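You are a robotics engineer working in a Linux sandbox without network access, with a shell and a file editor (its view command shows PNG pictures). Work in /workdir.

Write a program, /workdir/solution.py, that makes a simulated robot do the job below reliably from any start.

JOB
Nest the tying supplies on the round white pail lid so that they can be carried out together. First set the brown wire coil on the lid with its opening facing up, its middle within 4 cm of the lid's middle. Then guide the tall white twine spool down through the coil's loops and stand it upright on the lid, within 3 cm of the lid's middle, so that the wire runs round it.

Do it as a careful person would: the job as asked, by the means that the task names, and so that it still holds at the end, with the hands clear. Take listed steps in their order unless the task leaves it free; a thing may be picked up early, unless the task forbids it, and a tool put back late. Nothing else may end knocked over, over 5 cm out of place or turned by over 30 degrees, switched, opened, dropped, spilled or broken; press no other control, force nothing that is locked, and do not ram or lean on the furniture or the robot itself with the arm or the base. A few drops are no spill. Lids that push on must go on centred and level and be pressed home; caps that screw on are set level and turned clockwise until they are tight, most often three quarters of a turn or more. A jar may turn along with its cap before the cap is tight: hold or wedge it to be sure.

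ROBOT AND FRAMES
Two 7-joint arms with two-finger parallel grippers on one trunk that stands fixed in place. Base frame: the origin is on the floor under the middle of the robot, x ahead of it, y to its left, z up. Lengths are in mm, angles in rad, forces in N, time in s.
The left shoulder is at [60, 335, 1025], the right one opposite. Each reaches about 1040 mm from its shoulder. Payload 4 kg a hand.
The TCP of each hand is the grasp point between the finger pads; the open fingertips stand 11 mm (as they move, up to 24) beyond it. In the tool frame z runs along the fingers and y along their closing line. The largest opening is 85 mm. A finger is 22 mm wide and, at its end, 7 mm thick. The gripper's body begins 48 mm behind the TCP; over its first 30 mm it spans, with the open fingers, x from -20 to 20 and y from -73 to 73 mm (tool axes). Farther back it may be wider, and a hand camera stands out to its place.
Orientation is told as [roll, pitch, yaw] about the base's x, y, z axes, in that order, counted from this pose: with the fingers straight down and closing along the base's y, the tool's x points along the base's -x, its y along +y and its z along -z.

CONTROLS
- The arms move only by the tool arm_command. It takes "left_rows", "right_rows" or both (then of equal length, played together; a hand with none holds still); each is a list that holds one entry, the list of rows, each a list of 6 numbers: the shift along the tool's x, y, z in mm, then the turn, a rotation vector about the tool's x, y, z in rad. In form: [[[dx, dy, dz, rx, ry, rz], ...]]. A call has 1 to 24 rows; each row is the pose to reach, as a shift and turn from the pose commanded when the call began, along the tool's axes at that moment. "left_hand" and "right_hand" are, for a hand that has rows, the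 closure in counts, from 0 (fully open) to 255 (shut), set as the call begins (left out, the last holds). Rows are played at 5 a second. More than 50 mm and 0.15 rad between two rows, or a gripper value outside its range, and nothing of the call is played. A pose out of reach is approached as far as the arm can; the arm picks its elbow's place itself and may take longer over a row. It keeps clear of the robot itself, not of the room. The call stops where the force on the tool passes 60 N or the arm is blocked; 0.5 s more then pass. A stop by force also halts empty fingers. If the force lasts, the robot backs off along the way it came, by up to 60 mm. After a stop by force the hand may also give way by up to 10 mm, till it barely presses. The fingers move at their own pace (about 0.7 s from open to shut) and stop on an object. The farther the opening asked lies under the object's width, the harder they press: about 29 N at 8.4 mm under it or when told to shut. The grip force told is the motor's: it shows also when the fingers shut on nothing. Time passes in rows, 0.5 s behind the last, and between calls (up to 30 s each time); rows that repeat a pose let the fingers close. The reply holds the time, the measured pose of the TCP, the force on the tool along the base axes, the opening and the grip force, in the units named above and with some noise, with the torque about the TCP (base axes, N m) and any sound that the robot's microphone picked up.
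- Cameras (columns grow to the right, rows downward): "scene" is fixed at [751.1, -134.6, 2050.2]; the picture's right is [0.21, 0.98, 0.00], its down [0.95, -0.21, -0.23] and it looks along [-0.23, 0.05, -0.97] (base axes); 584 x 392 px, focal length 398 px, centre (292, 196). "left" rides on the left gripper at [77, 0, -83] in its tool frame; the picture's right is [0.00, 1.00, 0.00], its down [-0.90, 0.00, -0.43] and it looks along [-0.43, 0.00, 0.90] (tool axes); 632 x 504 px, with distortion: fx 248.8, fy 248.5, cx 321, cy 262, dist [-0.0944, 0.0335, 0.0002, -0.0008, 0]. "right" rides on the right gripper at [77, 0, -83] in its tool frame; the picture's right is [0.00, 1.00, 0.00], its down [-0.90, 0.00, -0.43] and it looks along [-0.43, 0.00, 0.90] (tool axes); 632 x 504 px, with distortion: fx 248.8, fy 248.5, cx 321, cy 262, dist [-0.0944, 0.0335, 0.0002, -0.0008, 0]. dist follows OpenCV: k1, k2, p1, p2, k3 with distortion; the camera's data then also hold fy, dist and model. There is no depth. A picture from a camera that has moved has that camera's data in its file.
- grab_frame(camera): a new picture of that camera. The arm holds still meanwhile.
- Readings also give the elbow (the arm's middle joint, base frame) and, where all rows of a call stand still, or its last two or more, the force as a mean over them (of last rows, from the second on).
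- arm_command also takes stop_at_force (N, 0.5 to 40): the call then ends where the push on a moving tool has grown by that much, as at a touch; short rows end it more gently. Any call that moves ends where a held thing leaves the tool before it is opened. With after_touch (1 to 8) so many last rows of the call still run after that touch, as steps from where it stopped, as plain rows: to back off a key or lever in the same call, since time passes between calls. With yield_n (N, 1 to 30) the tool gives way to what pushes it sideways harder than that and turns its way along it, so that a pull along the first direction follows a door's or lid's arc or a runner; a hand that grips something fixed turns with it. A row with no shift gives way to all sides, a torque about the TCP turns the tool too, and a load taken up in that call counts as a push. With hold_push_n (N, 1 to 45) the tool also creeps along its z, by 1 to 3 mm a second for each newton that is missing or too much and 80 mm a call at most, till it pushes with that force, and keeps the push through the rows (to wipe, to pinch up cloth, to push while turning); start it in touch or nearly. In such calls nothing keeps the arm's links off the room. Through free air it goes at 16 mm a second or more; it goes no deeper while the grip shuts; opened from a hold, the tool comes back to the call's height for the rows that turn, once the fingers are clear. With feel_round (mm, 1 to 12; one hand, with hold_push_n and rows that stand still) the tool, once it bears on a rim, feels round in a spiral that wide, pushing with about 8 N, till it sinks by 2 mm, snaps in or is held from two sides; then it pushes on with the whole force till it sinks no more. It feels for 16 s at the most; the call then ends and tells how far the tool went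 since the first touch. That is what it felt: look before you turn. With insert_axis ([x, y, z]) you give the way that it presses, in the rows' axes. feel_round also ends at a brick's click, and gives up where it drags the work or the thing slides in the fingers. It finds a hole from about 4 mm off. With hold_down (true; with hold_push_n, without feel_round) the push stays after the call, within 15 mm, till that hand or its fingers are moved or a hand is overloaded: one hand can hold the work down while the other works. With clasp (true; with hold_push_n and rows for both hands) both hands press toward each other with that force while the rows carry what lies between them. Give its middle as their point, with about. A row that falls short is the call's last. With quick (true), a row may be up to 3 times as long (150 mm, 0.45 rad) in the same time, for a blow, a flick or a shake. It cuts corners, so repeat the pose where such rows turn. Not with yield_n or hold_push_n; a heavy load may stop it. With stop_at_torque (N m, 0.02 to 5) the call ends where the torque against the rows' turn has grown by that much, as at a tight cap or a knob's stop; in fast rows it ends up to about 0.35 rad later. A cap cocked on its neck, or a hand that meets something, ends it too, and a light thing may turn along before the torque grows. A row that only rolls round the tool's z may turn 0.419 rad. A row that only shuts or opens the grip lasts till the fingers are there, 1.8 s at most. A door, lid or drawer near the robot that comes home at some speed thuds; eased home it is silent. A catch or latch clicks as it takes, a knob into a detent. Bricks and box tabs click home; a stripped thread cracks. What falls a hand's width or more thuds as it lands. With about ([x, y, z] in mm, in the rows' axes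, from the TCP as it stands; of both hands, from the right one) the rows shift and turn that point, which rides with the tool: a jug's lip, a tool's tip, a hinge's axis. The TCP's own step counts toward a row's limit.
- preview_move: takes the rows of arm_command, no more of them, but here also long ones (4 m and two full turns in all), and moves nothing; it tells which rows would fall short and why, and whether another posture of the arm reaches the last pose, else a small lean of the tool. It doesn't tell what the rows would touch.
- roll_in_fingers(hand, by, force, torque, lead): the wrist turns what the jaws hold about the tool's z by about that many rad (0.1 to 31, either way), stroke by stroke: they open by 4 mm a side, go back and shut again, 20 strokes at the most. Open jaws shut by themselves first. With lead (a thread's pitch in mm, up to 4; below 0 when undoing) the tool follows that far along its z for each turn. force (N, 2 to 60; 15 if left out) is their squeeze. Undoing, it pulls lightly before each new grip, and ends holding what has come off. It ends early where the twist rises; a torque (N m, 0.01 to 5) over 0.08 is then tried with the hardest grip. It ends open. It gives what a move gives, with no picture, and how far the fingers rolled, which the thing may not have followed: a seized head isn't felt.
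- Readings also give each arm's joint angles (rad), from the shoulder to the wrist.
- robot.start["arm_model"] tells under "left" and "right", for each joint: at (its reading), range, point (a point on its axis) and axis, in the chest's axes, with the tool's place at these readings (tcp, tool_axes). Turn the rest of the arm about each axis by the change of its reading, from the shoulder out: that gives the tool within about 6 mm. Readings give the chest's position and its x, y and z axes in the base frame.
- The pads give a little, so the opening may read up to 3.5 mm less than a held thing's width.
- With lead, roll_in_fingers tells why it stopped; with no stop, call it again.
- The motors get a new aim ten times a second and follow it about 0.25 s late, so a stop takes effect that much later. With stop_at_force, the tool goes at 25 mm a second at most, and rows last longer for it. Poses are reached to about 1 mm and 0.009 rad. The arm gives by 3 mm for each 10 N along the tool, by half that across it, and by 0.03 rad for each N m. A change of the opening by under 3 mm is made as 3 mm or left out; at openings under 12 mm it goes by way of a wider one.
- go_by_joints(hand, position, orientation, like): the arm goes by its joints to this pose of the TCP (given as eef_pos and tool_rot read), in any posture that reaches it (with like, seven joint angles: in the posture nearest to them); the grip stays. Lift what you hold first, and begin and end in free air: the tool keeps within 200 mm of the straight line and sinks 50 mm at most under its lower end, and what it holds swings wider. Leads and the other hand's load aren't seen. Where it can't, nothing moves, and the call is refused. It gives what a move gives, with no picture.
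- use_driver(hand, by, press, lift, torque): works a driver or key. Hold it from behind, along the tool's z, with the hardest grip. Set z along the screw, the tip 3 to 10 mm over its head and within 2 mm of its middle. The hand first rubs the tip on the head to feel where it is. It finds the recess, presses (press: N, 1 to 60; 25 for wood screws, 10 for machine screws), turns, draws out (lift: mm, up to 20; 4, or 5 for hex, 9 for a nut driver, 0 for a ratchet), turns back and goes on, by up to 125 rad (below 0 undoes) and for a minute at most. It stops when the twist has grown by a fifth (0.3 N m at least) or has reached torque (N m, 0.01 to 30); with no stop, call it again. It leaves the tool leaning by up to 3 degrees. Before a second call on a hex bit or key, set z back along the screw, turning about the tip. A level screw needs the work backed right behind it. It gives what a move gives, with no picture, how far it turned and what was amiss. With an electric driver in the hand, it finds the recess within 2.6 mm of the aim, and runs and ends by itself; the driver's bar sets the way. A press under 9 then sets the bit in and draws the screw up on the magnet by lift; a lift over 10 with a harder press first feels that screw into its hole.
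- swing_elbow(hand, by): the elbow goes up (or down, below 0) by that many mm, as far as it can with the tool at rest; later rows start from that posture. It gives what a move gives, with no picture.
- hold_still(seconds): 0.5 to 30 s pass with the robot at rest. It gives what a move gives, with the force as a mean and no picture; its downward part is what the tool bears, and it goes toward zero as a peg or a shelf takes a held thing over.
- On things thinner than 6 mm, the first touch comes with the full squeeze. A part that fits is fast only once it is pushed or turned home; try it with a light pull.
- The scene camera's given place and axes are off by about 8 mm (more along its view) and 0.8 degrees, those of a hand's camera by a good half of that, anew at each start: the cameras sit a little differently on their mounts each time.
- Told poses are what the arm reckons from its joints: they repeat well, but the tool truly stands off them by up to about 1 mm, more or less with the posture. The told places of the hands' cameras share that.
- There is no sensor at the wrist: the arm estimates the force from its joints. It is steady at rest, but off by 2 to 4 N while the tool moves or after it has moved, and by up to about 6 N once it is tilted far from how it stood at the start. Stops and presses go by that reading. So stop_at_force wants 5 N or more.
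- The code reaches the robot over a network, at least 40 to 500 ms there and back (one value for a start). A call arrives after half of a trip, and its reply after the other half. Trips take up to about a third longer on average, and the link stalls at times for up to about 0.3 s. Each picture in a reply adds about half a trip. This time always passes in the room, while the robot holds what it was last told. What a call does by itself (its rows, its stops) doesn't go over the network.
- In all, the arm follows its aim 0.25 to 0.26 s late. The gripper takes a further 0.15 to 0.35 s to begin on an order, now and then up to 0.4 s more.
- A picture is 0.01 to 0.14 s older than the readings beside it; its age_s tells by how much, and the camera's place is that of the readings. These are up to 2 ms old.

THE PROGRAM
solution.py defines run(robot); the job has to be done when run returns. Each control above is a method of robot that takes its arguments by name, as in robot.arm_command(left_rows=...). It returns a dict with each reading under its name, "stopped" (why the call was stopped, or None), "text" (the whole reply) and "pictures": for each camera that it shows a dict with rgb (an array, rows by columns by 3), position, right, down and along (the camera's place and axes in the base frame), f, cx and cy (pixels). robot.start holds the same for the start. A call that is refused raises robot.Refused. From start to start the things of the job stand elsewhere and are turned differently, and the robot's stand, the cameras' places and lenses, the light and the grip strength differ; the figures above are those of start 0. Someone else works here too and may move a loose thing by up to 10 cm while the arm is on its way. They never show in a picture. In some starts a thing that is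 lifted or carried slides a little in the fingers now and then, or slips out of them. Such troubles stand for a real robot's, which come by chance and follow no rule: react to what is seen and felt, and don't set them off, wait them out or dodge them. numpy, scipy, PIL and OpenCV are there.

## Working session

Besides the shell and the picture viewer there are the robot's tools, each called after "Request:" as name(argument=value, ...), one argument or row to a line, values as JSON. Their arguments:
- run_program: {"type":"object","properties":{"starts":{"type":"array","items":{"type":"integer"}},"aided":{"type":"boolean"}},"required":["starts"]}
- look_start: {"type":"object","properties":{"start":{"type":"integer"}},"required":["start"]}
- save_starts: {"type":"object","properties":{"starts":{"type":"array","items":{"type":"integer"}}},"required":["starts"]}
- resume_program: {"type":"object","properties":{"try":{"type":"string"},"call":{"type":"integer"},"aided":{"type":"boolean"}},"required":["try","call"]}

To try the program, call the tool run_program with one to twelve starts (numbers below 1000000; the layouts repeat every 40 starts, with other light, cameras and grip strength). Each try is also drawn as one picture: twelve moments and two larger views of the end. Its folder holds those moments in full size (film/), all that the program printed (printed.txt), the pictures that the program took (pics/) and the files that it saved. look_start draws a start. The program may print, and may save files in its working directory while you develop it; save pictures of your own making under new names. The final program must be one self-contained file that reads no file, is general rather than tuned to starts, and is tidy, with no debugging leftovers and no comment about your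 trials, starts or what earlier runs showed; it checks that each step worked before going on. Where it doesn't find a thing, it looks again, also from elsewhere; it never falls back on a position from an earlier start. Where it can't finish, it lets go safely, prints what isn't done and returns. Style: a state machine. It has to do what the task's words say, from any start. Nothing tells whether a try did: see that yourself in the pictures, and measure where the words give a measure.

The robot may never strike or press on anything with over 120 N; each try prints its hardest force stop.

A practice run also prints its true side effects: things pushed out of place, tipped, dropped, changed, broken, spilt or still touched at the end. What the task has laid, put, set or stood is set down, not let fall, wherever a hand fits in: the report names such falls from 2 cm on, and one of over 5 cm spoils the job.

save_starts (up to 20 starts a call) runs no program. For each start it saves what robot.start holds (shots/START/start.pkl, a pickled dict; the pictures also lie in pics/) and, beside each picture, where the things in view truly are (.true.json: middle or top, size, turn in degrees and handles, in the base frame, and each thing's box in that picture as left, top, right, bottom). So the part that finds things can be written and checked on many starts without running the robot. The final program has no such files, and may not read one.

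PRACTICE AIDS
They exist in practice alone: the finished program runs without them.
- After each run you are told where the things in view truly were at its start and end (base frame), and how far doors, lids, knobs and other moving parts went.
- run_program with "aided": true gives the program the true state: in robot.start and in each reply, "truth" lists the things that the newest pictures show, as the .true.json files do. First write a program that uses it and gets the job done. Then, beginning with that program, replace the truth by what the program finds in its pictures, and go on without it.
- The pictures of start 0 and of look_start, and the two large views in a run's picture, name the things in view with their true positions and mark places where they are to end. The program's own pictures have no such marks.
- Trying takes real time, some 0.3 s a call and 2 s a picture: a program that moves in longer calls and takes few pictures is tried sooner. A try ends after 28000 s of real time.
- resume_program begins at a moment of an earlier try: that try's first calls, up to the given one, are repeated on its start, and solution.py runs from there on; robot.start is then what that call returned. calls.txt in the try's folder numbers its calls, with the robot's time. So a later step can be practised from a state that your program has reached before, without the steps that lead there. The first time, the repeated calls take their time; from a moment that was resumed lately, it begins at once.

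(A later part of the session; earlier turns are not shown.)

```bash
cd /workdir && ls -la . src && cat src/a_kin.py src/b_things.py src/c_arm.py
```

```text
.:
total 14732
drwxr-xr-x  8 agent agent    4096 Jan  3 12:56 .
drwxr-xr-x 22 root  root     4096 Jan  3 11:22 ..
drwxr-xr-x  2 agent agent    4096 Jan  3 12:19 __pycache__
-rw-r--r--  1 agent agent 1327987 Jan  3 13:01 a.png
-rw-r--r--  1 agent agent    5235 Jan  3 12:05 aid1.py
-rw-r--r--  1 agent agent     635 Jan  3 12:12 aid2.py
-rw-r--r--  1 agent agent    6264 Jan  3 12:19 aid3.py
-rw-r--r--  1 agent agent 1145512 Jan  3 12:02 b.png
-rw-r--r--  1 agent agent    2865 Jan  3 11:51 base.py
-rw-r--r--  1 agent agent    1749 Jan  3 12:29 cal1.py
-rw-r--r--  1 agent agent    3242 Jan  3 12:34 cal2.py
-rw-r--r--  1 agent agent    1477 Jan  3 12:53 cal3.py
-rw-r--r--  1 agent agent     390 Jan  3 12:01 crop.py
-rw-r--r--  1 agent agent     895 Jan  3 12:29 dev.py
-rw-r--r--  1 agent agent    1052 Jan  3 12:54 ev1.py
-rw-r--r--  1 agent agent    1579 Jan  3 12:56 ev2.py
-rw-r--r--  1 agent agent    1249 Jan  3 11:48 ex1.py
-rw-r--r--  1 agent agent    1239 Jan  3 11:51 ex2.py
-rw-r--r--  1 agent agent    1410 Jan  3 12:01 fit1.py
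-rw-r--r--  1 agent agent    2178 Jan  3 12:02 fit2.py
-rw-r--r--  1 agent agent     459 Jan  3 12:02 fit3.py
-rw-r--r--  1 agent agent 4154434 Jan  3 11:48 m0.png
-rw-r--r--  1 agent agent 4191790 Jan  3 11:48 m1.png
-rw-r--r--  1 agent agent 4097823 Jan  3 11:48 m2.png
-rw-r--r--  1 agent agent     424 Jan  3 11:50 mont.py
-rw-r--r--  1 agent agent    2037 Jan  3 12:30 mounts.pkl
-rw-r--r--  1 agent agent     779 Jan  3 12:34 outline.pkl
drwxr-xr-x  2 agent agent    4096 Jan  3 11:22 pics
drwxr-xr-x 16 agent agent    4096 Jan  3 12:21 runs
drwxr-xr-x 32 agent agent    4096 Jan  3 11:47 shots
-rw-r--r--  1 agent agent   15430 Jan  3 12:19 solution.py
drwxr-xr-x  2 agent agent    4096 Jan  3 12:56 src
drwxr-xr-x  3 agent agent    4096 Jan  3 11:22 start0
-rw-r--r--  1 agent agent    1228 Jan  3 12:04 study.py
-rw-r--r--  1 agent agent     791 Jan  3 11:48 summ.py
-rw-r--r--  1 agent agent    1378 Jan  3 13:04 t.py
-rw-r--r--  1 agent agent    1171 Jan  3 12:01 vis.py

src:
total 48
drwxr-xr-x 2 agent agent  4096 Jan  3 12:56 .
drwxr-xr-x 8 agent agent  4096 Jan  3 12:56 ..
-rw-r--r-- 1 agent agent  4899 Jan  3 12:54 a_kin.py
-rw-r--r-- 1 agent agent  1304 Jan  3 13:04 b_things.py
-rw-r--r-- 1 agent agent  3201 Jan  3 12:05 c_arm.py
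-rw-r--r-- 1 agent agent  4324 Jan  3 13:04 d_view.py
-rw-r--r-- 1 agent agent 11117 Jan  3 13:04 e_shapes.py
-rw-r--r-- 1 agent agent  3959 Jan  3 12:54 f_hand.py
from collections import namedtuple

import numpy as np
import cv2
from scipy import ndimage
from scipy.spatial.transform import Rotation

UP = np.array([0.0, 0.0, 1.0])
TOOL_DOWN = np.diag([-1.0, 1.0, -1.0])


def turn(axis, angle):
    """Rotation matrices about a base axis ('x', 'y' or 'z') for an angle or an array of angles."""
    angle = np.asarray(angle, float)
    vectors = angle.reshape(-1, 1) * np.eye(3)["xyz".index(axis)]
    return Rotation.from_rotvec(vectors).as_matrix().reshape(angle.shape + (3, 3))


def rotvec(matrix):
    return Rotation.from_matrix(matrix).as_rotvec()


def apply(matrix, vector):
    return np.einsum("...ij,...j->...i", matrix, vector)


def unit(vector):
    return vector / np.maximum(np.linalg.norm(vector, axis=-1, keepdims=True), 1e-9)


def wrap(angle):
    return (angle + np.pi) % (2 * np.pi) - np.pi


def grid(*axes):
    """All combinations of the given values, one flat array per argument."""
    return [a.ravel() for a in np.meshgrid(*axes, indexing="ij")]


class Kinematics:
    """One arm's joints, worked out for many postures at once."""

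    def __init__(self, start, side):
        model = start["arm_model"][side]
        chest = np.array(start["chest position"], float)
        self.at = np.array(model["at"], float)
        self.limits = np.array(model["range"], float)
        self.points = np.array(model["point"], float) + chest
        self.axes = unit(np.array(model["axis"], float))
        self.tcp = np.array(model["tcp"], float) + chest
        self.tool = np.array(model["tool_axes"], float).T
        self.cross = [np.cross(np.eye(3), axis) for axis in self.axes]
        self.shoulder = np.r_[self.points[0, :2], self.points[1, 2]]
        self.wrist_length = np.linalg.norm(self.tcp - self.points[5])

    def forward(self, q):
        """TCP, tool axes, joint points and joint axes of each posture."""
        rot = np.broadcast_to(np.eye(3), (len(q), 3, 3))
        shift = np.zeros((len(q), 3))
        points, axes = [], []
        for i, k in enumerate(self.cross):
            angle = (q[:, i] - self.at[i])[:, None, None]
            points.append(rot @ self.points[i] + shift)
            axes.append(rot @ self.axes[i])
            rot = rot @ (np.eye(3) + np.sin(angle) * k + (1 - np.cos(angle)) * (k @ k))
            shift = points[-1] - rot @ self.points[i]
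        return rot @ self.tcp + shift, rot @ self.tool, np.stack(points, 1), np.stack(axes, 1)

    def follow(self, q, position, rot, steps=4):
        """The postures nearest to q that reach the poses, how far they miss (mm), and their joint points."""
        for step in range(steps + 1):
            tcp, tool, points, axes = self.forward(q)
            twist = 0.5 * np.cross(tool, rot, axis=1).sum(2)
            error = np.concatenate([(position - tcp) / 300, twist], 1)
            if step == steps:
                break
            jacobian = np.concatenate([np.cross(axes, tcp[:, None] - points) / 300, axes], 2)
            gram = jacobian.transpose(0, 2, 1) @ jacobian + 2e-3 * np.eye(6)
            change = (jacobian @ np.linalg.solve(gram, error[..., None]))[..., 0]
            q = q + change / np.maximum(1, np.abs(change).max(1, keepdims=True) / 0.5)
        miss = 300 * np.linalg.norm(error, axis=1) + 100 * np.maximum(0, 2 - (tool * rot).sum((1, 2)))
        return q, miss, points

    def posture(self, position, rot):
        """An elbow-up posture for each pose."""
        wrist = position - self.wrist_length * rot[:, :, 2] - self.shoulder
        q = np.tile([0.0, 0.4, 0.0, 1.3, 0.0, 1.2, 0.0], (len(position), 1))
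        q[:, 0] = np.arctan2(wrist[:, 1], wrist[:, 0]) * self.axes[0, 2]
        _, tool, _, axes = self.forward(q)
        spin = np.arctan2((rot[:, :, 0] * tool[:, :, 1] - rot[:, :, 1] * tool[:, :, 0]).sum(1),
                          (rot[:, :, 0] * tool[:, :, 0] + rot[:, :, 1] * tool[:, :, 1]).sum(1))
        q[:, 6] = spin * np.sign((axes[:, 6] * tool[:, :, 2]).sum(1))
        return wrap(self.follow(q, position, rot, 14)[0])

    def ease(self, poses, q=None):
        """How much room (rad) the joints keep at the worst of a row of poses, and the first postures."""
        first = self.posture(*poses[0]) if q is None else np.tile(q, (len(poses[0][0]), 1))
        q, room = first, np.inf
        for position, rot in poses:
            q, miss, points = self.follow(q, position, rot)
            to_limit = np.minimum(q - self.limits[:, 0], self.limits[:, 1] - q).min(1)
            off_singular = np.minimum(q[:, 3] - 0.2, np.abs(q[:, 5]) - 0.1)
            elbow_high = (points[:, 3, 2] - self.shoulder[2] - 60) / 300
            wrist_ahead = (points[:, 5, 0] - self.shoulder[0] - 60) / 200
            room = np.minimum(room, np.minimum.reduce([to_limit, off_singular, elbow_high, wrist_ahead])
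                              - np.maximum(0, miss - 4) / 20)
        return room, first


BENCH_Z = 860.0
LID_RADIUS, LID_HEIGHT = 102.0, 24.0
LID_TOP = BENCH_Z + LID_HEIGHT
SPOOL_RADIUS, SPOOL_HEIGHT = 40.0, 175.0
COIL_HEIGHT, WIRE = 147.0, 6.0
SPOOL_PROFILE = [(15.0, 0.0), (35.5, 17.5), (40.0, 88.0), (40.2, 140.0), (30.5, 170.0), (10.0, 175.0)]
PALE = 0.2


def coil_corners():
    """Corners [loop, corner] of the coil's four oval loops. Origin: middle of its foot; its +y side is the high one."""
    loop = np.arange(4)[:, None]
    angle = np.arange(14) * 2 * np.pi / 14
    return np.stack([(151 - 8 * loop) * np.cos(angle),
                     (90.5 - 4.07 * loop) * np.sin(angle),
                     2.5 + loop * (36.2 + 11.1 * np.sin(angle))], -1)


COIL = coil_corners()
PAD_MIDDLE = 5.0


def coil_grip(side, lean, flip):
    """Tool poses in the coil's frame that pinch its two upper loops at the given sides of the oval."""
    middles = (COIL + np.roll(COIL, -1, 1)) / 2
    along = unit((np.roll(COIL, -1, 1) - COIL)[2:].mean(0))[side]
    normal = unit(np.cross(along, (middles[3] - middles[2])[side]))
    down = np.cross(along, normal)
    down = down * -np.sign(down[:, 2:])
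    z = np.cos(lean)[:, None] * down + np.sin(lean)[:, None] * along
    y = normal * flip[:, None]
    return middles[2:].mean(0)[side] - PAD_MIDDLE * z, np.stack([np.cross(y, z), y, z], -1)


class Arm:
    """Moves one arm to poses (position, tool axes) given in the base frame."""

    def __init__(self, robot, side):
        self.robot, self.side = robot, side
        self.kin = Kinematics(robot.start, side)
        self.read(robot.start)

    def read(self, reply):
        self.position = np.array(reply[f"{self.side}_eef_pos"], float)
        self.rot = Rotation.from_euler("xyz", reply[f"{self.side}_tool_rot"]).as_matrix() @ TOOL_DOWN
        self.joints = np.array(reply[f"{self.side}_joint angles"], float)
        self.opening = reply[f"{self.side}_gripper_width"]
        self.force = np.array(reply[f"{self.side}_ft_force"], float)
        self.stopped = reply["stopped"]
        self.reply = reply

    def rows(self, poses):
        return [[*map(float, self.rot.T @ (p - self.position)), *map(float, rotvec(self.rot.T @ r))] for p, r in poses]

    def command(self, rows, closure=None, **options):
        if closure is not None:
            options[f"{self.side}_hand"] = int(closure)
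        self.read(self.robot.arm_command(**{f"{self.side}_rows": [rows]}, **options))

    def move(self, poses, step=35.0, closure=None, **options):
        """Goes through the poses, starting and ending gently. True if it got to the last one."""
        poses = [(self.position, self.rot)] + list(poses)
        turns = [rotvec(a[1].T @ b[1]) for a, b in zip(poses, poses[1:])]
        lengths = [max(np.linalg.norm(b[0] - a[0]) / step, np.linalg.norm(t) * 380 / step, 1e-6)
                   for a, b, t in zip(poses, poses[1:], turns)]
        marks = np.r_[0, np.cumsum(lengths)]
        count = int(np.ceil(marks[-1])) + 1
        pace = np.minimum(1, np.minimum(np.arange(count) + 1, count - np.arange(count)) / 2)
        path = []
        for mark in marks[-1] * np.cumsum(pace) / pace.sum():
            i = min(np.searchsorted(marks, mark) - 1, len(lengths) - 1)
            part = (mark - marks[i]) / lengths[i]
            path.append((poses[i][0] + part * (poses[i + 1][0] - poses[i][0]),
                         poses[i][1] @ Rotation.from_rotvec(part * turns[i]).as_matrix()))
        for first in range(0, count, 24):
            piece = path[first:first + 24]
            self.command(self.rows(piece), closure, **options)
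            if self.stopped or not self.is_at(*piece[-1]):
                return False
        return True

    def is_at(self, position, rot):
        return np.linalg.norm(position - self.position) < 6 and np.linalg.norm(rotvec(self.rot.T @ rot)) < 0.04

    def shift(self, vector, **options):
        return self.move([(self.position + vector, self.rot)], **options)

    def grip(self, closure):
        self.command([[0.0] * 6] * 3, closure)

    def travel(self, position, rot, joints):
        """Goes by the joints to a pose in free air. True if it got there."""
        try:
            self.read(self.robot.go_by_joints(
                hand=self.side, position=[float(v) for v in position], like=[float(v) for v in joints],
                orientation=[float(v) for v in Rotation.from_matrix(rot @ TOOL_DOWN).as_euler("xyz")]))
        except self.robot.Refused:
            return False
        return self.is_at(position, rot)
```

```bash
cd /workdir && cat src/d_view.py src/e_shapes.py
```

```text
class View:
    """A picture with its camera. mount corrects the camera's told place: shift and turn in its own axes."""

    def __init__(self, picture, mount=np.zeros(6)):
        self.rgb = np.asarray(picture["rgb"])[..., :3].astype(np.float32)
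        self.focal = np.array([picture["f"], picture.get("fy", picture["f"])], float)
        self.centre = np.array([picture["cx"], picture["cy"]], float)
        self.lens = np.array(picture.get("dist", np.zeros(5)), float)
        told = np.array([picture["right"], picture["down"], picture["along"]], float)
        self.axes = Rotation.from_rotvec(mount[3:]).as_matrix() @ told
        self.position = np.array(picture["position"], float) - self.axes.T @ mount[:3]
        red, green, blue = np.moveaxis(cv2.GaussianBlur(self.rgb, (0, 0), 0.6), -1, 0)
        light, pale = np.log(red + green + 40), np.log((blue + 25) / (red + 25))
        bench = (pale < -0.3) & (green > 0.62 * red) & (green > blue) & (blue > 0.3 * red) & (red > 70)
        self.light = light - (np.median(light[bench]) if bench.any() else 5.9)
        self.pale = pale - (np.median(pale[bench]) if bench.any() else -0.55)
        around = cv2.GaussianBlur(red + blue, (0, 0), 12) / 2 + 20
        self.blue = blue / around
        self.cool = (blue - red) / around
        self.unlike_wire = self.light + 0.5 * np.clip((green - blue) / around, 0, 0.5)
        self.usable = np.pad(np.ones(np.array(self.light.shape) - 10, np.float32), 5)

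    def local(self, points):
        return (points - self.position) @ self.axes.T

    def lens_project(self, local):
        """Pixels of points in the camera's axes; far outside the picture for those behind it or far aside."""
        depth = np.maximum(local[..., 2], 1e-3)
        x, y = np.clip(local[..., 0] / depth, -5, 5), np.clip(local[..., 1] / depth, -5, 5)
        k1, k2, p1, p2, k3 = self.lens
        rr = np.minimum(x * x + y * y, 4)
        gain = 1 + rr * (k1 + rr * (k2 + rr * k3))
        bent = np.stack([x * gain + 2 * p1 * x * y + p2 * (rr + 2 * x * x),
                         y * gain + p1 * (rr + 2 * y * y) + 2 * p2 * x * y], -1)
        return np.where(local[..., 2:] > 5, bent * self.focal + self.centre, -1e4)

    def project(self, points):
        return self.lens_project(self.local(points))

    def scale(self, points):
        """Pixels per mm at the points."""
        return self.focal[0] / np.maximum(self.local(points)[..., 2], 5)

    def sees(self, pixels):
        return sample(self.usable, pixels) > 0.99


def sample(image, pixels):
    """Interpolated values of an image at pixels (column, row); zero outside it."""
    values = ndimage.map_coordinates(image, [pixels[..., 1].ravel(), pixels[..., 0].ravel()], order=1)
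    return values.reshape(pixels.shape[:-1])


def across(tangents):
    return unit(tangents)[..., ::-1] * [1, -1]


def best_offsets(view, pixels, normals, reach, response, least):
    """Searches along the normals for the peak of response(pixels, normals).

    Returns the peaks, which of them are clear, and which points could be seen at all."""
    offsets = np.linspace(-1, 1, 33) * np.reshape(reach, (-1, 1))
    lines = pixels[:, None] + normals[:, None] * offsets[..., None]
    values = response(lines, normals[:, None])
    peak = np.clip(np.argmax(values, 1), 1, 31)
    rows = np.arange(len(peak))
    before, top, after = (values[rows, peak + i] for i in (-1, 0, 1))
    fraction = np.clip(0.5 * (after - before) / np.maximum(2 * top - before - after, 1e-6), -1, 1)
    found = lines[rows, peak] + fraction[:, None] * (lines[:, 1] - lines[:, 0])
    seen = view.sees(pixels)
    return found, seen & view.sees(found) & (top > least) & (top >= before) & (top >= after), seen


def solve(residuals, values, prior, spread, soft):
    """Robust Gauss-Newton steps that bring the residuals (px) to zero and keep the values near a prior."""
    for _ in range(4):
        base = residuals(values)
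        jacobian = np.stack([(residuals(values + 1e-3 * step) - base) / 1e-3 for step in np.diag(spread)], 1)
        weight = 1 / (1 + (base / soft) ** 2) / soft ** 2
        normal = jacobian.T @ (jacobian * weight[:, None]) + np.eye(len(values))
        values = values - spread * np.linalg.solve(normal, jacobian.T @ (weight * base) + (values - prior) / spread)
    return values


def placed(pose, points):
    """Points of a thing in the base frame. A pose is the thing's origin, its lean about x and y, and its heading."""
    return points @ pose_axes(pose).T + pose[:3]


def pose_axes(pose):
    return Rotation.from_rotvec([pose[3], pose[4], 0]).as_matrix() @ turn("z", pose[5])


def circle(radius, height, count):
    angle = np.arange(count) * 2 * np.pi / count
    return np.stack([radius * np.cos(angle), radius * np.sin(angle), np.full(count, float(height))], -1)


def coil_wire(parts):
    """Points along the coil's loops at the given parts of each straight piece, their directions and loop numbers."""
    pieces = np.roll(COIL, -1, 1) - COIL
    points = COIL[:, :, None] + pieces[:, :, None] * np.array(parts)[:, None]
    return (points.reshape(-1, 3), np.repeat(unit(pieces).reshape(-1, 3), len(parts), 0),
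            np.repeat(np.arange(4), 14 * len(parts)))


def match_coil(view, pose, reach):
    """Pairs points of the coil's wire with the dark lines near them, within reach (mm)."""
    points, directions, loops = coil_wire([0.15, 0.38, 0.62, 0.85])
    pixels = view.project(placed(pose, points))
    normals = across(view.project(placed(pose, points + directions)) - pixels)
    scale = view.scale(placed(pose, points))
    half = np.maximum(WIRE * scale / 2, 0.7)
    dense, _, dense_loops = coil_wire(np.arange(12) / 12)
    gaps = np.linalg.norm(pixels[:, None] - view.project(placed(pose, dense)), axis=2)
    alone = np.where(loops[:, None] == dense_loops, np.inf, gaps).min(1) > 2.4 * half + 1

    def strip(image, at, normal, *steps):
        return np.mean([sample(image, at + normal * (s * half)[:, None, None]) for s in steps], 0)

    def beside(image, at, normal):
        return np.stack([strip(image, at, normal, side * (1.2 + 1 / half)) for side in (-1, 1)])

    def darkness(lines, normal):
        sides = beside(view.unlike_wire, lines, normal)
        return (sides.min(0) + sides.mean(0)) / 2 - strip(view.unlike_wire, lines, normal, -0.7, -0.25, 0.25, 0.7)

    found, good, seen = best_offsets(view, pixels, normals, np.maximum(reach * scale, 1.2), darkness, 0.12)
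    clear = alone & (beside(view.light, pixels[:, None], normals[:, None]).max((0, 2)) > -0.6)
    return points, found, normals, good & clear, seen & clear


def match_lid(view, pose, reach):
    """Pairs points of the lid's upper edge with the steps from white to darker near them."""
    points = circle(LID_RADIUS - 0.8, LID_HEIGHT, 90)
    pixels = view.project(placed(pose, points))
    normals = across(np.roll(pixels, -1, 0) - np.roll(pixels, 1, 0))
    normals *= np.sign(((view.project(placed(pose, points * [1.05, 1.05, 1])) - pixels) * normals).sum(1))[:, None]
    wall = ((view.project(placed(pose, points * [1, 1, 0])) - pixels) * normals).sum(1)
    wall = np.maximum(wall, 0)[:, None, None]

    def step(lines, normal):
        def drop(at):
            return sample(view.blue, at - 1.2 * normal) - sample(view.blue, at + 1.2 * normal)
        white = sample(view.pale, lines - 2.5 * normal) > PALE
        return (drop(lines) + drop(lines + wall * normal)) * white

    reach = np.maximum(reach * view.scale(placed(pose, points)), 1.5)
    found, good, seen = best_offsets(view, pixels, normals, reach, step, 0.2)
    return points, found, normals, good, seen


def match_spool(view, pose, reach):
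    """Pairs points of the spool's outline with the steps from pale to coloured near them."""
    skin = np.concatenate([circle(radius, height, 48) for radius, height in SPOOL_PROFILE])
    hull = cv2.convexHull(view.project(placed(pose, skin)).astype(np.float32), returnPoints=False).ravel()
    corners = skin[np.r_[hull, hull[0]]]
    marks = np.r_[0, np.cumsum(np.linalg.norm(np.diff(view.project(placed(pose, corners)), axis=0), axis=1))]
    points = np.stack([np.interp(np.arange(90) / 90 * marks[-1], marks, c) for c in corners.T], 1)
    pixels = view.project(placed(pose, points))
    normals = across(np.roll(pixels, -1, 0) - np.roll(pixels, 1, 0))
    normals *= np.sign(((pixels - pixels.mean(0)) * normals).sum(1))[:, None]

    def step(lines, normal):
        def drop(image):
            return sample(image, lines - 1.2 * normal) - sample(image, lines + 1.2 * normal)
        return (drop(view.cool) + 0.3 * np.abs(drop(view.blue))) * (sample(view.pale, lines - 3 * normal) > PALE / 3)

    reach = np.maximum(reach * view.scale(placed(pose, points)), 1.5)
    found, good, seen = best_offsets(view, pixels, normals, reach, step, 0.07)
    return points, found, normals, good, seen


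Fit = namedtuple("Fit", "pose agreement support")
STANDING = np.array([50, 50, 1.0, 0.002, 0.002, 0.3])
LOOSE = np.array([30, 30, 15, 0.1, 0.1, 0.2])


def fit(view, match, pose, spread=STANDING, reaches=(14, 10, 7, 5, 3, 2.5)):
    """Adjusts a pose to the picture. agreement is the share of the visible outline that fits, support its points."""
    change = np.zeros(6)
    for reach in reaches:
        points, found, normals, good, seen = match(view, pose + change, reach)

        def residuals(values):
            return ((view.project(placed(pose + values, points)) - found) * normals).sum(1)[good]

        soft = max(0.8, 0.3 * reach * float(view.scale(pose[:3])))
        change = solve(residuals, change, np.zeros(6), spread, soft)
    tolerance = np.maximum(1.0, 1.5 * view.scale(placed(pose + change, points)))[good]
    support = int((np.abs(residuals(change)) < tolerance).sum())
    return Fit(pose + change, support / max(seen.sum(), 1), support)


def floor_grid(area, step, height):
    """Points [row, column] over an area (x from, x to, y from, y to) at a height."""
    x, y = np.meshgrid(np.arange(area[0], area[1], step), np.arange(area[2], area[3], step), indexing="ij")
    return np.stack([x, y, np.full(x.shape, float(height))], -1)


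def peaks(score, count, apart):
    """Indices of the highest separate peaks of a map."""
    tops = np.argwhere(score == ndimage.maximum_filter(score, apart))
    return [tuple(top) for top in tops[np.argsort(-score[tuple(tops.T)])[:count]]]


def whiteness(view):
    """From +1 on white and grey things to -1 on coloured or dark ones; 0 where nothing can be seen."""
    white = np.minimum((view.pale - PALE) / 0.1, (view.light + 0.7) / 0.2)
    return np.clip(white, -1, 1) * view.usable


def guess_lid(view, area):
    """Likely poses of the lid: white inside its circle and not white round it."""
    places, white = floor_grid(area, 8, BENCH_Z), whiteness(view)
    rings = [(circle(50, LID_HEIGHT, 6), 0.3), (circle(90, LID_HEIGHT, 20), 1), (circle(120, LID_HEIGHT / 2, 20), -1)]
    score = sum(weight * sample(white, view.project(places[:, :, None] + ring)).mean(2) for ring, weight in rings)
    return [np.r_[places[peak], 0, 0, 0] for peak in peaks(score, 3, 9)]


def barrel_score(view, white, one_end, other_end):
    """How well white fills the spool's outline between the middles of its round ends, and ends there."""
    a, b = view.project(one_end), view.project(other_end)
    along = unit(b - a + 1e-6)
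    score = 0
    for centre, point, outward in ((a, one_end, -along), (b, other_end, along), ((a + b) / 2, one_end, None)):
        radius = SPOOL_RADIUS * view.scale(point)[..., None]
        for angle in (-1.57, 1.57) if outward is None else (-1.57, -0.8, 0, 0.8, 1.57):
            ray = across(along) * np.sin(angle) + (0 if outward is None else outward * np.cos(angle))
            score = score + sample(white, centre + 0.65 * radius * ray) - sample(white, centre + 1.35 * radius * ray)
    return score


def guess_spool(view, area, base=BENCH_Z):
    """Likely poses of the spool standing at a height."""
    places = floor_grid(area, 7, base)
    score = barrel_score(view, whiteness(view), places + 40 * UP, places + 140 * UP)
    return [np.r_[places[peak], 0, 0, 0] for peak in peaks(score, 4, 7)]


def guess_coil(view, area, base=BENCH_Z):
    """Likely poses of the coil standing at a height: thin dark lines wherever its wire would show."""
    step, border = 4, 40
    wide = np.array(area) + step * border * np.array([-1, 1, -1, 1])
    width = int(np.clip(2.5 * WIRE * view.focal[0] / (view.position[2] - base - 60), 5, 17)) | 1
    closed = cv2.morphologyEx(view.light, cv2.MORPH_CLOSE, np.ones((width, width), np.uint8))
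    lines = np.clip((closed - view.light - 0.06) / 0.2, 0, 1)
    lines = cv2.GaussianBlur(cv2.dilate(lines, np.ones((width // 3, width // 3), np.uint8)), (0, 0), width / 7)
    lines = (lines - 0.8 * cv2.GaussianBlur(lines, (0, 0), 2 * width)) * view.usable
    layers = [sample(lines, view.project(floor_grid(wide, step, base + 3 + 7 * i))) for i in range(21)]
    rows, columns = (n - 2 * border for n in layers[0].shape)
    wire = coil_wire([0.25, 0.75])[0]
    headings = np.radians(np.arange(0, 360, 4))
    score = np.zeros((len(headings), rows, columns), np.float32)
    for total, heading in zip(score, headings):
        for x, y, z in wire @ turn("z", heading).T:
            row, column = border + round(x / step), border + round(y / step)
            total += layers[round((z - 3) / 7)][row:row + rows, column:column + columns]
    places = floor_grid(area, step, base)
    return [np.r_[places[row, column], 0, 0, headings[i]] for i, row, column in peaks(score, 5, 9)]


def best_fit(view, match, guesses, spread=STANDING):
    return max((fit(view, match, guess, spread) for guess in guesses), key=lambda f: f.agreement * f.support)


def lean_of(pose):
    return float(np.arccos(np.clip(pose_axes(pose)[2, 2], -1, 1)))


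def apart(one, other):
    return float(np.linalg.norm(one[:2] - other[:2]))


def around(point, distance):
    return point[0] - distance, point[0] + distance, point[1] - distance, point[1] + distance


def bases(area, lid):
    """The surfaces that a thing may stand on, as (area, height)."""
    return [(area, BENCH_Z)] + ([] if lid is None else [(around(lid, 90), LID_TOP)])


def see_lid(view, area):
    found = best_fit(view, match_lid, guess_lid(view, area))
    return found.pose if found.agreement > 0.5 and found.support >= 30 else None


def see_coil(view, area, lid=None):
    """The coil's pose: level on the bench or the lid, or leaning on the lid's edge."""
    guesses = [guess for place, base in bases(area, lid) for guess in guess_coil(view, place, base)]
    found = best_fit(view, match_coil, guesses, LOOSE)
    found = best_fit(view, match_coil, [found.pose, found.pose + [0, 0, 0, 0, 0, np.pi]], LOOSE)
    if found.agreement < 0.6 or found.support < 40:
        return None
    for _, base in bases(area, lid):
        if lean_of(found.pose) < 0.05 and abs(found.pose[2] - base) < 10:
            return fit(view, match_coil, np.r_[found.pose[:2], base, 0, 0, found.pose[5]]).pose
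    return found.pose


def see_spool(view, area, lid=None):
    """The pose of the spool standing on the bench or the lid."""
    fits = [best_fit(view, match_spool, guess_spool(view, place, base)) for place, base in bases(area, lid)]
    found = max(fits, key=lambda f: f.agreement * f.support)
    return found.pose if found.agreement > 0.55 and found.support >= 40 else None
```

```bash
cd /workdir && cat src/f_hand.py aid3.py dev.py
```

```text
CAMERA_AT = np.array([77.0, 0.0, -83.0])
CAMERA_AXES = np.array([[0.0, 1.0, 0.0], [-0.9026, 0.0, -0.4305], [-0.4305, 0.0, 0.9026]])
MOUNT_SPREAD = np.array([5, 5, 8, 0.007, 0.007, 0.007])
# Straight pieces of the open gripper's outline as its camera sees it: both ends in tool axes, for the +y half.
GRIPPER_OUTLINE = np.array([
    [-7.0, 40.9, -29.5, -7.9, 41.4, 1.6], [-2.6, 40.7, 4.0, 7.4, 41.2, 5.1],
    [9.8, 54.0, -10.8, 9.8, 54.1, -27.3], [14.5, 51.7, -33.5, 14.7, 53.4, -35.7],
    [8.9, 60.3, -35.1, 10.7, 63.7, -38.3], [14.5, 66.1, -38.7, 14.5, 68.7, -39.5],
    [14.6, 69.9, -40.5, 14.9, 71.1, -45.1], [14.7, 70.9, -47.3, 14.9, 69.6, -56.3],
    [-5.5, 29.7, -51.3, -3.2, 41.0, -37.9], [9.6, 17.1, -53.6, 10.0, 20.0, -55.3],
    [9.7, 20.9, -55.9, 9.7, 23.2, -58.3], [11.7, 8.5, -51.8, 12.5, 14.1, -52.2],
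    [12.3, 2.2, -53.5, 12.4, 6.3, -52.5]]).reshape(-1, 2, 3)
MIRROR = np.array([1, -1, 1])


def tool_to_camera(points, mount):
    return (points - CAMERA_AT) @ CAMERA_AXES.T @ Rotation.from_rotvec(mount[3:]).as_matrix().T + mount[:3]


def find_mount(view, brightness):
    """How a hand's camera sits, from the outline of its open gripper in the mean of its pictures."""
    first, last = GRIPPER_OUTLINE[:, 0], GRIPPER_OUTLINE[:, 1]
    half = np.concatenate([first + part * (last - first) for part in np.linspace(0, 1, 4)])
    directions = np.tile(unit(last - first), (4, 1))
    points, directions = np.r_[half, half * MIRROR], np.r_[directions, -directions * MIRROR]

    def outline(mount):
        pixels = view.lens_project(tool_to_camera(points, mount))
        return pixels, across(view.lens_project(tool_to_camera(points + directions, mount)) - pixels)

    def rise(pixels, normals):
        return sample(brightness, pixels + normals) - sample(brightness, pixels - normals)

    shifts = np.stack(grid(np.arange(-16, 16.1, 1.25), np.arange(-16, 16.1, 1.25), np.arange(-27, 27.1, 1.8)), 1)
    pixels = view.lens_project(tool_to_camera(points[::3], np.zeros(6)) + shifts[:, None])
    normals = 4 * outline(np.zeros(6))[1][::3]
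    inside, outside = sample(brightness, pixels - normals), sample(brightness, pixels + normals)
    score = (np.clip((outside - inside) / (outside + inside + 20), 0, 0.4) * (inside > 0)).sum(1)
    mount = np.r_[shifts[np.argmax(score)], 0, 0, 0]
    for reach in (8, 6, 4, 3, 2, 2):
        pixels, normals = outline(mount)
        found, good, _ = best_offsets(view, pixels, normals, np.full(len(pixels), reach), rise, 8)
        mount = solve(lambda m: ((outline(m)[0] - found) * normals).sum(1)[good],
                      mount, np.zeros(6), MOUNT_SPREAD, max(0.6, reach / 4))
    return mount


def box(x, y, z):
    return np.stack(grid(x, y, z), 1).astype(float)


def hide_gripper(view, mount, opening):
    """Marks the part of a hand's picture that its own gripper fills."""
    pad, ahead = opening / 2, 13 * (1 - (min(opening, 85) / 85) ** 2)
    finger = box([-11, 11], [pad - 1, pad + 13], [-38 + ahead, 9 + ahead])
    links = np.r_[box([-8, 16], [pad, pad + 30], [-34 + ahead]), box([-8, 16], [20, 74], [-60, -80])]
    for part in (finger, finger * MIRROR, links, links * MIRROR, box([-13, 13], [-26, 26], [-51, -75])):
        pixels = view.lens_project(tool_to_camera(part, mount))
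        hull = cv2.convexHull(np.clip(pixels, -3000, 3000).astype(np.int32))
        cv2.fillConvexPoly(view.usable, hull, 0)
        cv2.polylines(view.usable, [hull], True, 0, 10)


def hide_arm(view, arm):
    """Marks the part of a picture that an arm covers."""
    tcp, _, joints, _ = arm.kin.forward(arm.joints[None])
    chain = np.r_[joints[0, [0, 1, 3, 5]], tcp - 40 * arm.rot[:, 2]]
    balls = np.concatenate([np.linspace(a, b, 14) for a, b in zip(chain, chain[1:])])
    for pixel, scale in zip(view.project(balls), view.scale(balls)):
        if np.abs(pixel).max() < 2000:
            cv2.circle(view.usable, (int(pixel[0]), int(pixel[1])), int(min(55 * scale, 300)), 0, -1)

np.set_printoptions(suppress=True,precision=2,linewidth=170)
def leaning(azimuth,tilt):
    return turn('z',azimuth)@turn('y',-np.asarray(tilt))@turn('z',np.pi)@TOOL_DOWN
def run(robot):
    import builtins,json
    F=open('log.txt','w'); TR=[]
    def print(*a): builtins.print(*a,file=F,flush=True)
    R=Arm(robot,'right'); L=Arm(robot,'left')
    T={t['name']:t for t in robot.start['truth']}
    def truth(cam,tag=''):
        r=robot.grab_frame(camera=cam)
        for t in r['truth']: T[t['name']]=t
        TR.append(dict(tag=tag,cam=cam,pic=r['pictures'][cam],truth=r['truth'],arms={A.side:(A.position,A.rot,A.opening) for A in (R,L)})); import pickle; pickle.dump(TR,open('tr.pkl','wb'))
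        print('  ',tag,cam,[(t['name'][:5],t['centre'],t['yaw'],t['tilt'],t['foot_top_z']) for t in r['truth'] if t['name'] in ('wire coil','pail lid','twine spool')])
    def log(A,tag,ok=None):
        print(tag,ok,'t',A.reply['t'],A.position,'q',A.joints,'w',A.opening,A.reply[A.side+'_gripper_force'],'F',A.force,A.stopped,[l for l in A.reply['text'].split('\n') if not l.startswith(('left_','right_','chest','t:')) and 'joints allow' not in l])
    def xy(n,z): return np.r_[T[n]['centre'][:2],z]
    def view(A,tgt):
        az,tilt,dist=grid(np.radians(np.arange(-180,180,15)),np.radians([15,25,35,45,55]),[280,340,400])
        Rm=leaning(az,tilt); p=tgt-apply(Rm,np.array([55,0,-83.]))-Rm[:,:,2]*dist[:,None]
        room,q=A.kin.ease([(p,Rm)]); b=np.argmax(np.minimum(room,.4)-.2*abs(tilt-.5)-dist/3000-.05*abs(wrap(az-np.arctan2(*(tgt-A.kin.shoulder)[1::-1])))-(p[:,2]<1090))
        ok=A.travel(p[b],Rm[b],q[b]); log(A,'view',ok); truth(A.side)
    view(L,xy('twine spool',950))
    view(R,xy('pail lid',884))
    view(R,xy('wire coil',920))
    for attempt in range(3):
        c=xy('wire coil',860); yaw=np.radians(T['wire coil']['yaw']); l=xy('pail lid',884)
        side,lean,flip=grid(np.arange(9,12),np.radians(np.arange(-45,46,15)),[1,-1]); gp,gR=coil_grip(side,lean,flip)
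        i,dy=grid(np.arange(len(side)),np.radians(np.arange(-180,181,15)))
        def pose(pos,y,back=0):
            Rz=turn('z',y+0*dy); Rm=Rz@gR[i]; return pos+apply(Rz,gp[i])-back*Rm[:,:,2],Rm
        poses=[pose(c,yaw,110),pose(c,yaw)]+[pose(c+(l-c)*t*[1,1,0]+[0,0,45],yaw+dy*t) for t in np.linspace(0,1,8)]+[pose(l,yaw+dy),pose(l,yaw+dy,100)]
        room,q=R.kin.ease(poses)
        b=np.argmax(np.minimum(room,.4)-.1*abs(side[i]-10)-.1*abs(lean[i])-.03*abs(dy)-.1*abs(wrap(yaw+dy-1.1)))
        print('plan',side[i[b]],lean[i[b]],flip[i[b]],dy[b],room[b],q[b]); P=[(p[b],r[b]) for p,r in poses]
        qq=q[b:b+1]
        for p,r in P: qq,_,_=R.kin.follow(qq,p[None],r[None])
        print('predicted end',qq)
        log(R,'pre',R.travel(*P[0],q[b])); truth('right','pregrasp')
        c2=xy('wire coil',860)
        if np.linalg.norm(c2-c)>3 or abs(np.radians(T['wire coil']['yaw'])-yaw)>.03:
            print('COIL MOVED'); c=c2; d0=np.radians(T['wire coil']['yaw'])-yaw; yaw+=d0; dy=dy-d0
            poses=[pose(c,yaw,110),pose(c,yaw)]+[pose(c+(l-c)*t*[1,1,0]+[0,0,45],yaw+dy*t) for t in np.linspace(0,1,8)]+[pose(l,yaw+dy),pose(l,yaw+dy,100)]
            P=[(p[b],r[b]) for p,r in poses]; R.move(P[:1])
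        log(R,'down',R.move([P[1]],closure=100,step=25))
        R.grip(255); log(R,'grip'); truth('right','gripped')
        log(R,'lift',R.move([P[2]],step=15)); truth('right','lifted'); truth('scene')
        if R.opening>3 and not R.stopped: log(R,'carry',R.move(P[3:10],step=25)); truth('right','over lid')
        if R.opening<3 or R.stopped:
            print('COIL SLIP'); R.grip(60); R.shift(-110*R.rot[:,2]); R.grip(0); truth('right','after slip'); continue
        R.read(robot.hold_still(seconds=.6)); log(R,'still')
        off=xy('pail lid',884)-xy('wire coil',884); print('off',off)
        R.shift(off,step=25)
        log(R,'set',R.shift(np.array([0,0,-24.]),step=6,stop_at_force=6)); truth('right','set')
        R.grip(100); log(R,'open')
        log(R,'up',R.shift(-110*R.rot[:,2],step=25)); R.grip(0); truth('right','released')
        break
    R.shift(np.array([0,0,50.]))
    p=np.array([[380,-330,1150.]]); Rm=leaning(np.array([.9]),np.array([.6])); log(R,'park',R.travel(p[0],Rm[0],R.kin.posture(p,Rm)[0])); truth('right'); truth('scene')
    view(L,xy('pail lid',920))
    for attempt in range(3):
        # spool
        s=xy('twine spool',860+140); l=xy('pail lid',884+140); cy=np.radians(T['wire coil']['yaw'])
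        tilt,a0,a1=grid(np.radians([25,35,45,55]),np.radians(np.arange(-120,121,15)),np.radians(np.arange(-120,121,15)))
        def mk(s):
            R0=leaning(a0,tilt); o=0*a0[:,None]
            return [(s-100*R0[:,:,2],R0),(s+o,R0),(s+o+[0,0,100],R0)]+[(o+s+(l-s)*t*[1,1,0]+[0,0,24+147+15],leaning(a0+(a1-a0)*t,tilt)) for t in np.linspace(0,1,5)]+[(l+o+[0,0,80],leaning(a1,tilt)),(l+o,leaning(a1,tilt))]
        poses=mk(s); room,q=L.kin.ease(poses)
        b=np.argmax(np.minimum(room,.4)-.2*abs(tilt-.7)-.03*abs(a1-a0)-.1*abs(wrap(a1-cy-np.pi/2)))
        print('plan',tilt[b],a0[b],a1[b],room[b],q[b]); P=[(p[b],r[b]) for p,r in poses]
        qq=q[b:b+1]
        for p,r in P: qq,_,_=L.kin.follow(qq,p[None],r[None])
        print('predicted end',qq)
        log(L,'pre',L.travel(*P[0],q[b])); truth('left','pregrasp')
        s2=xy('twine spool',1000)
        if np.linalg.norm(s2-s)>2: print('SPOOL MOVED'); P=[(p[b],r[b]) for p,r in mk(s2)]
        L.move(P[:1]); log(L,'down',L.move([P[1]],step=15)); truth('left','around')
        L.grip(255); log(L,'grip'); truth('left','gripped')
        log(L,'lift',L.move(P[2:4],step=20)); truth('left','lifted')
        if L.opening>70 and not L.stopped: log(L,'carry',L.move(P[4:8],step=25)); truth('left','over');truth('right')
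        if L.opening<70 or L.stopped:
            print('SPOOL SLIP'); L.grip(0); L.shift(-60*L.rot[:,2]); truth('left','after slip'); truth('scene')
            if T['twine spool']['tilt']>5: return
            continue
        log(L,'lower',L.move([P[8],(P[9][0]+[0,0,12],P[9][1])],step=20)); truth('right')
        log(L,'set',L.shift(np.array([0,0,-20.]),step=4,stop_at_force=6)); truth('right','set')
        L.grip(0); log(L,'open')
        log(L,'up',L.shift(-110*L.rot[:,2],step=15)); truth('left','end')
        break
import glob,pickle,json,sys,os
for f in sorted(glob.glob('/workdir/src/[a-h]_*.py')): exec(compile(open(f).read(),f,'exec'))
np.set_printoptions(suppress=True,precision=2,linewidth=170)
def tpose(t):
    z={'wire coil':860+(t['centre'][2]-933),'pail lid':860+(t['centre'][2]-872),'twine spool':860+(t['centre'][2]-947)}[t['name']]
    if abs(z-884)<1.5: z=884
    if abs(z-860)<1.5: z=860
    return np.r_[t['centre'][:2],z,0,0,np.radians(t['yaw'])]
def loadpic(png):
    c=json.load(open(png[:-4]+'.json')); c['rgb']=cv2.imread(png)[:,:,::-1].copy(); return c
def overlay(v,ms,sc=2):
    im=cv2.resize(v.rgb[:,:,::-1].astype(np.uint8),None,fx=sc,fy=sc,interpolation=cv2.INTER_CUBIC)
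    for px,good in ms:
        for p,g in zip(px,good):
            if abs(p).max()<5000: cv2.circle(im,tuple(np.int32(((p+.5)*sc-.5)*8).tolist()),8,(0,255,0) if g else (0,0,255),-1,cv2.LINE_AA,3)
    return im
```

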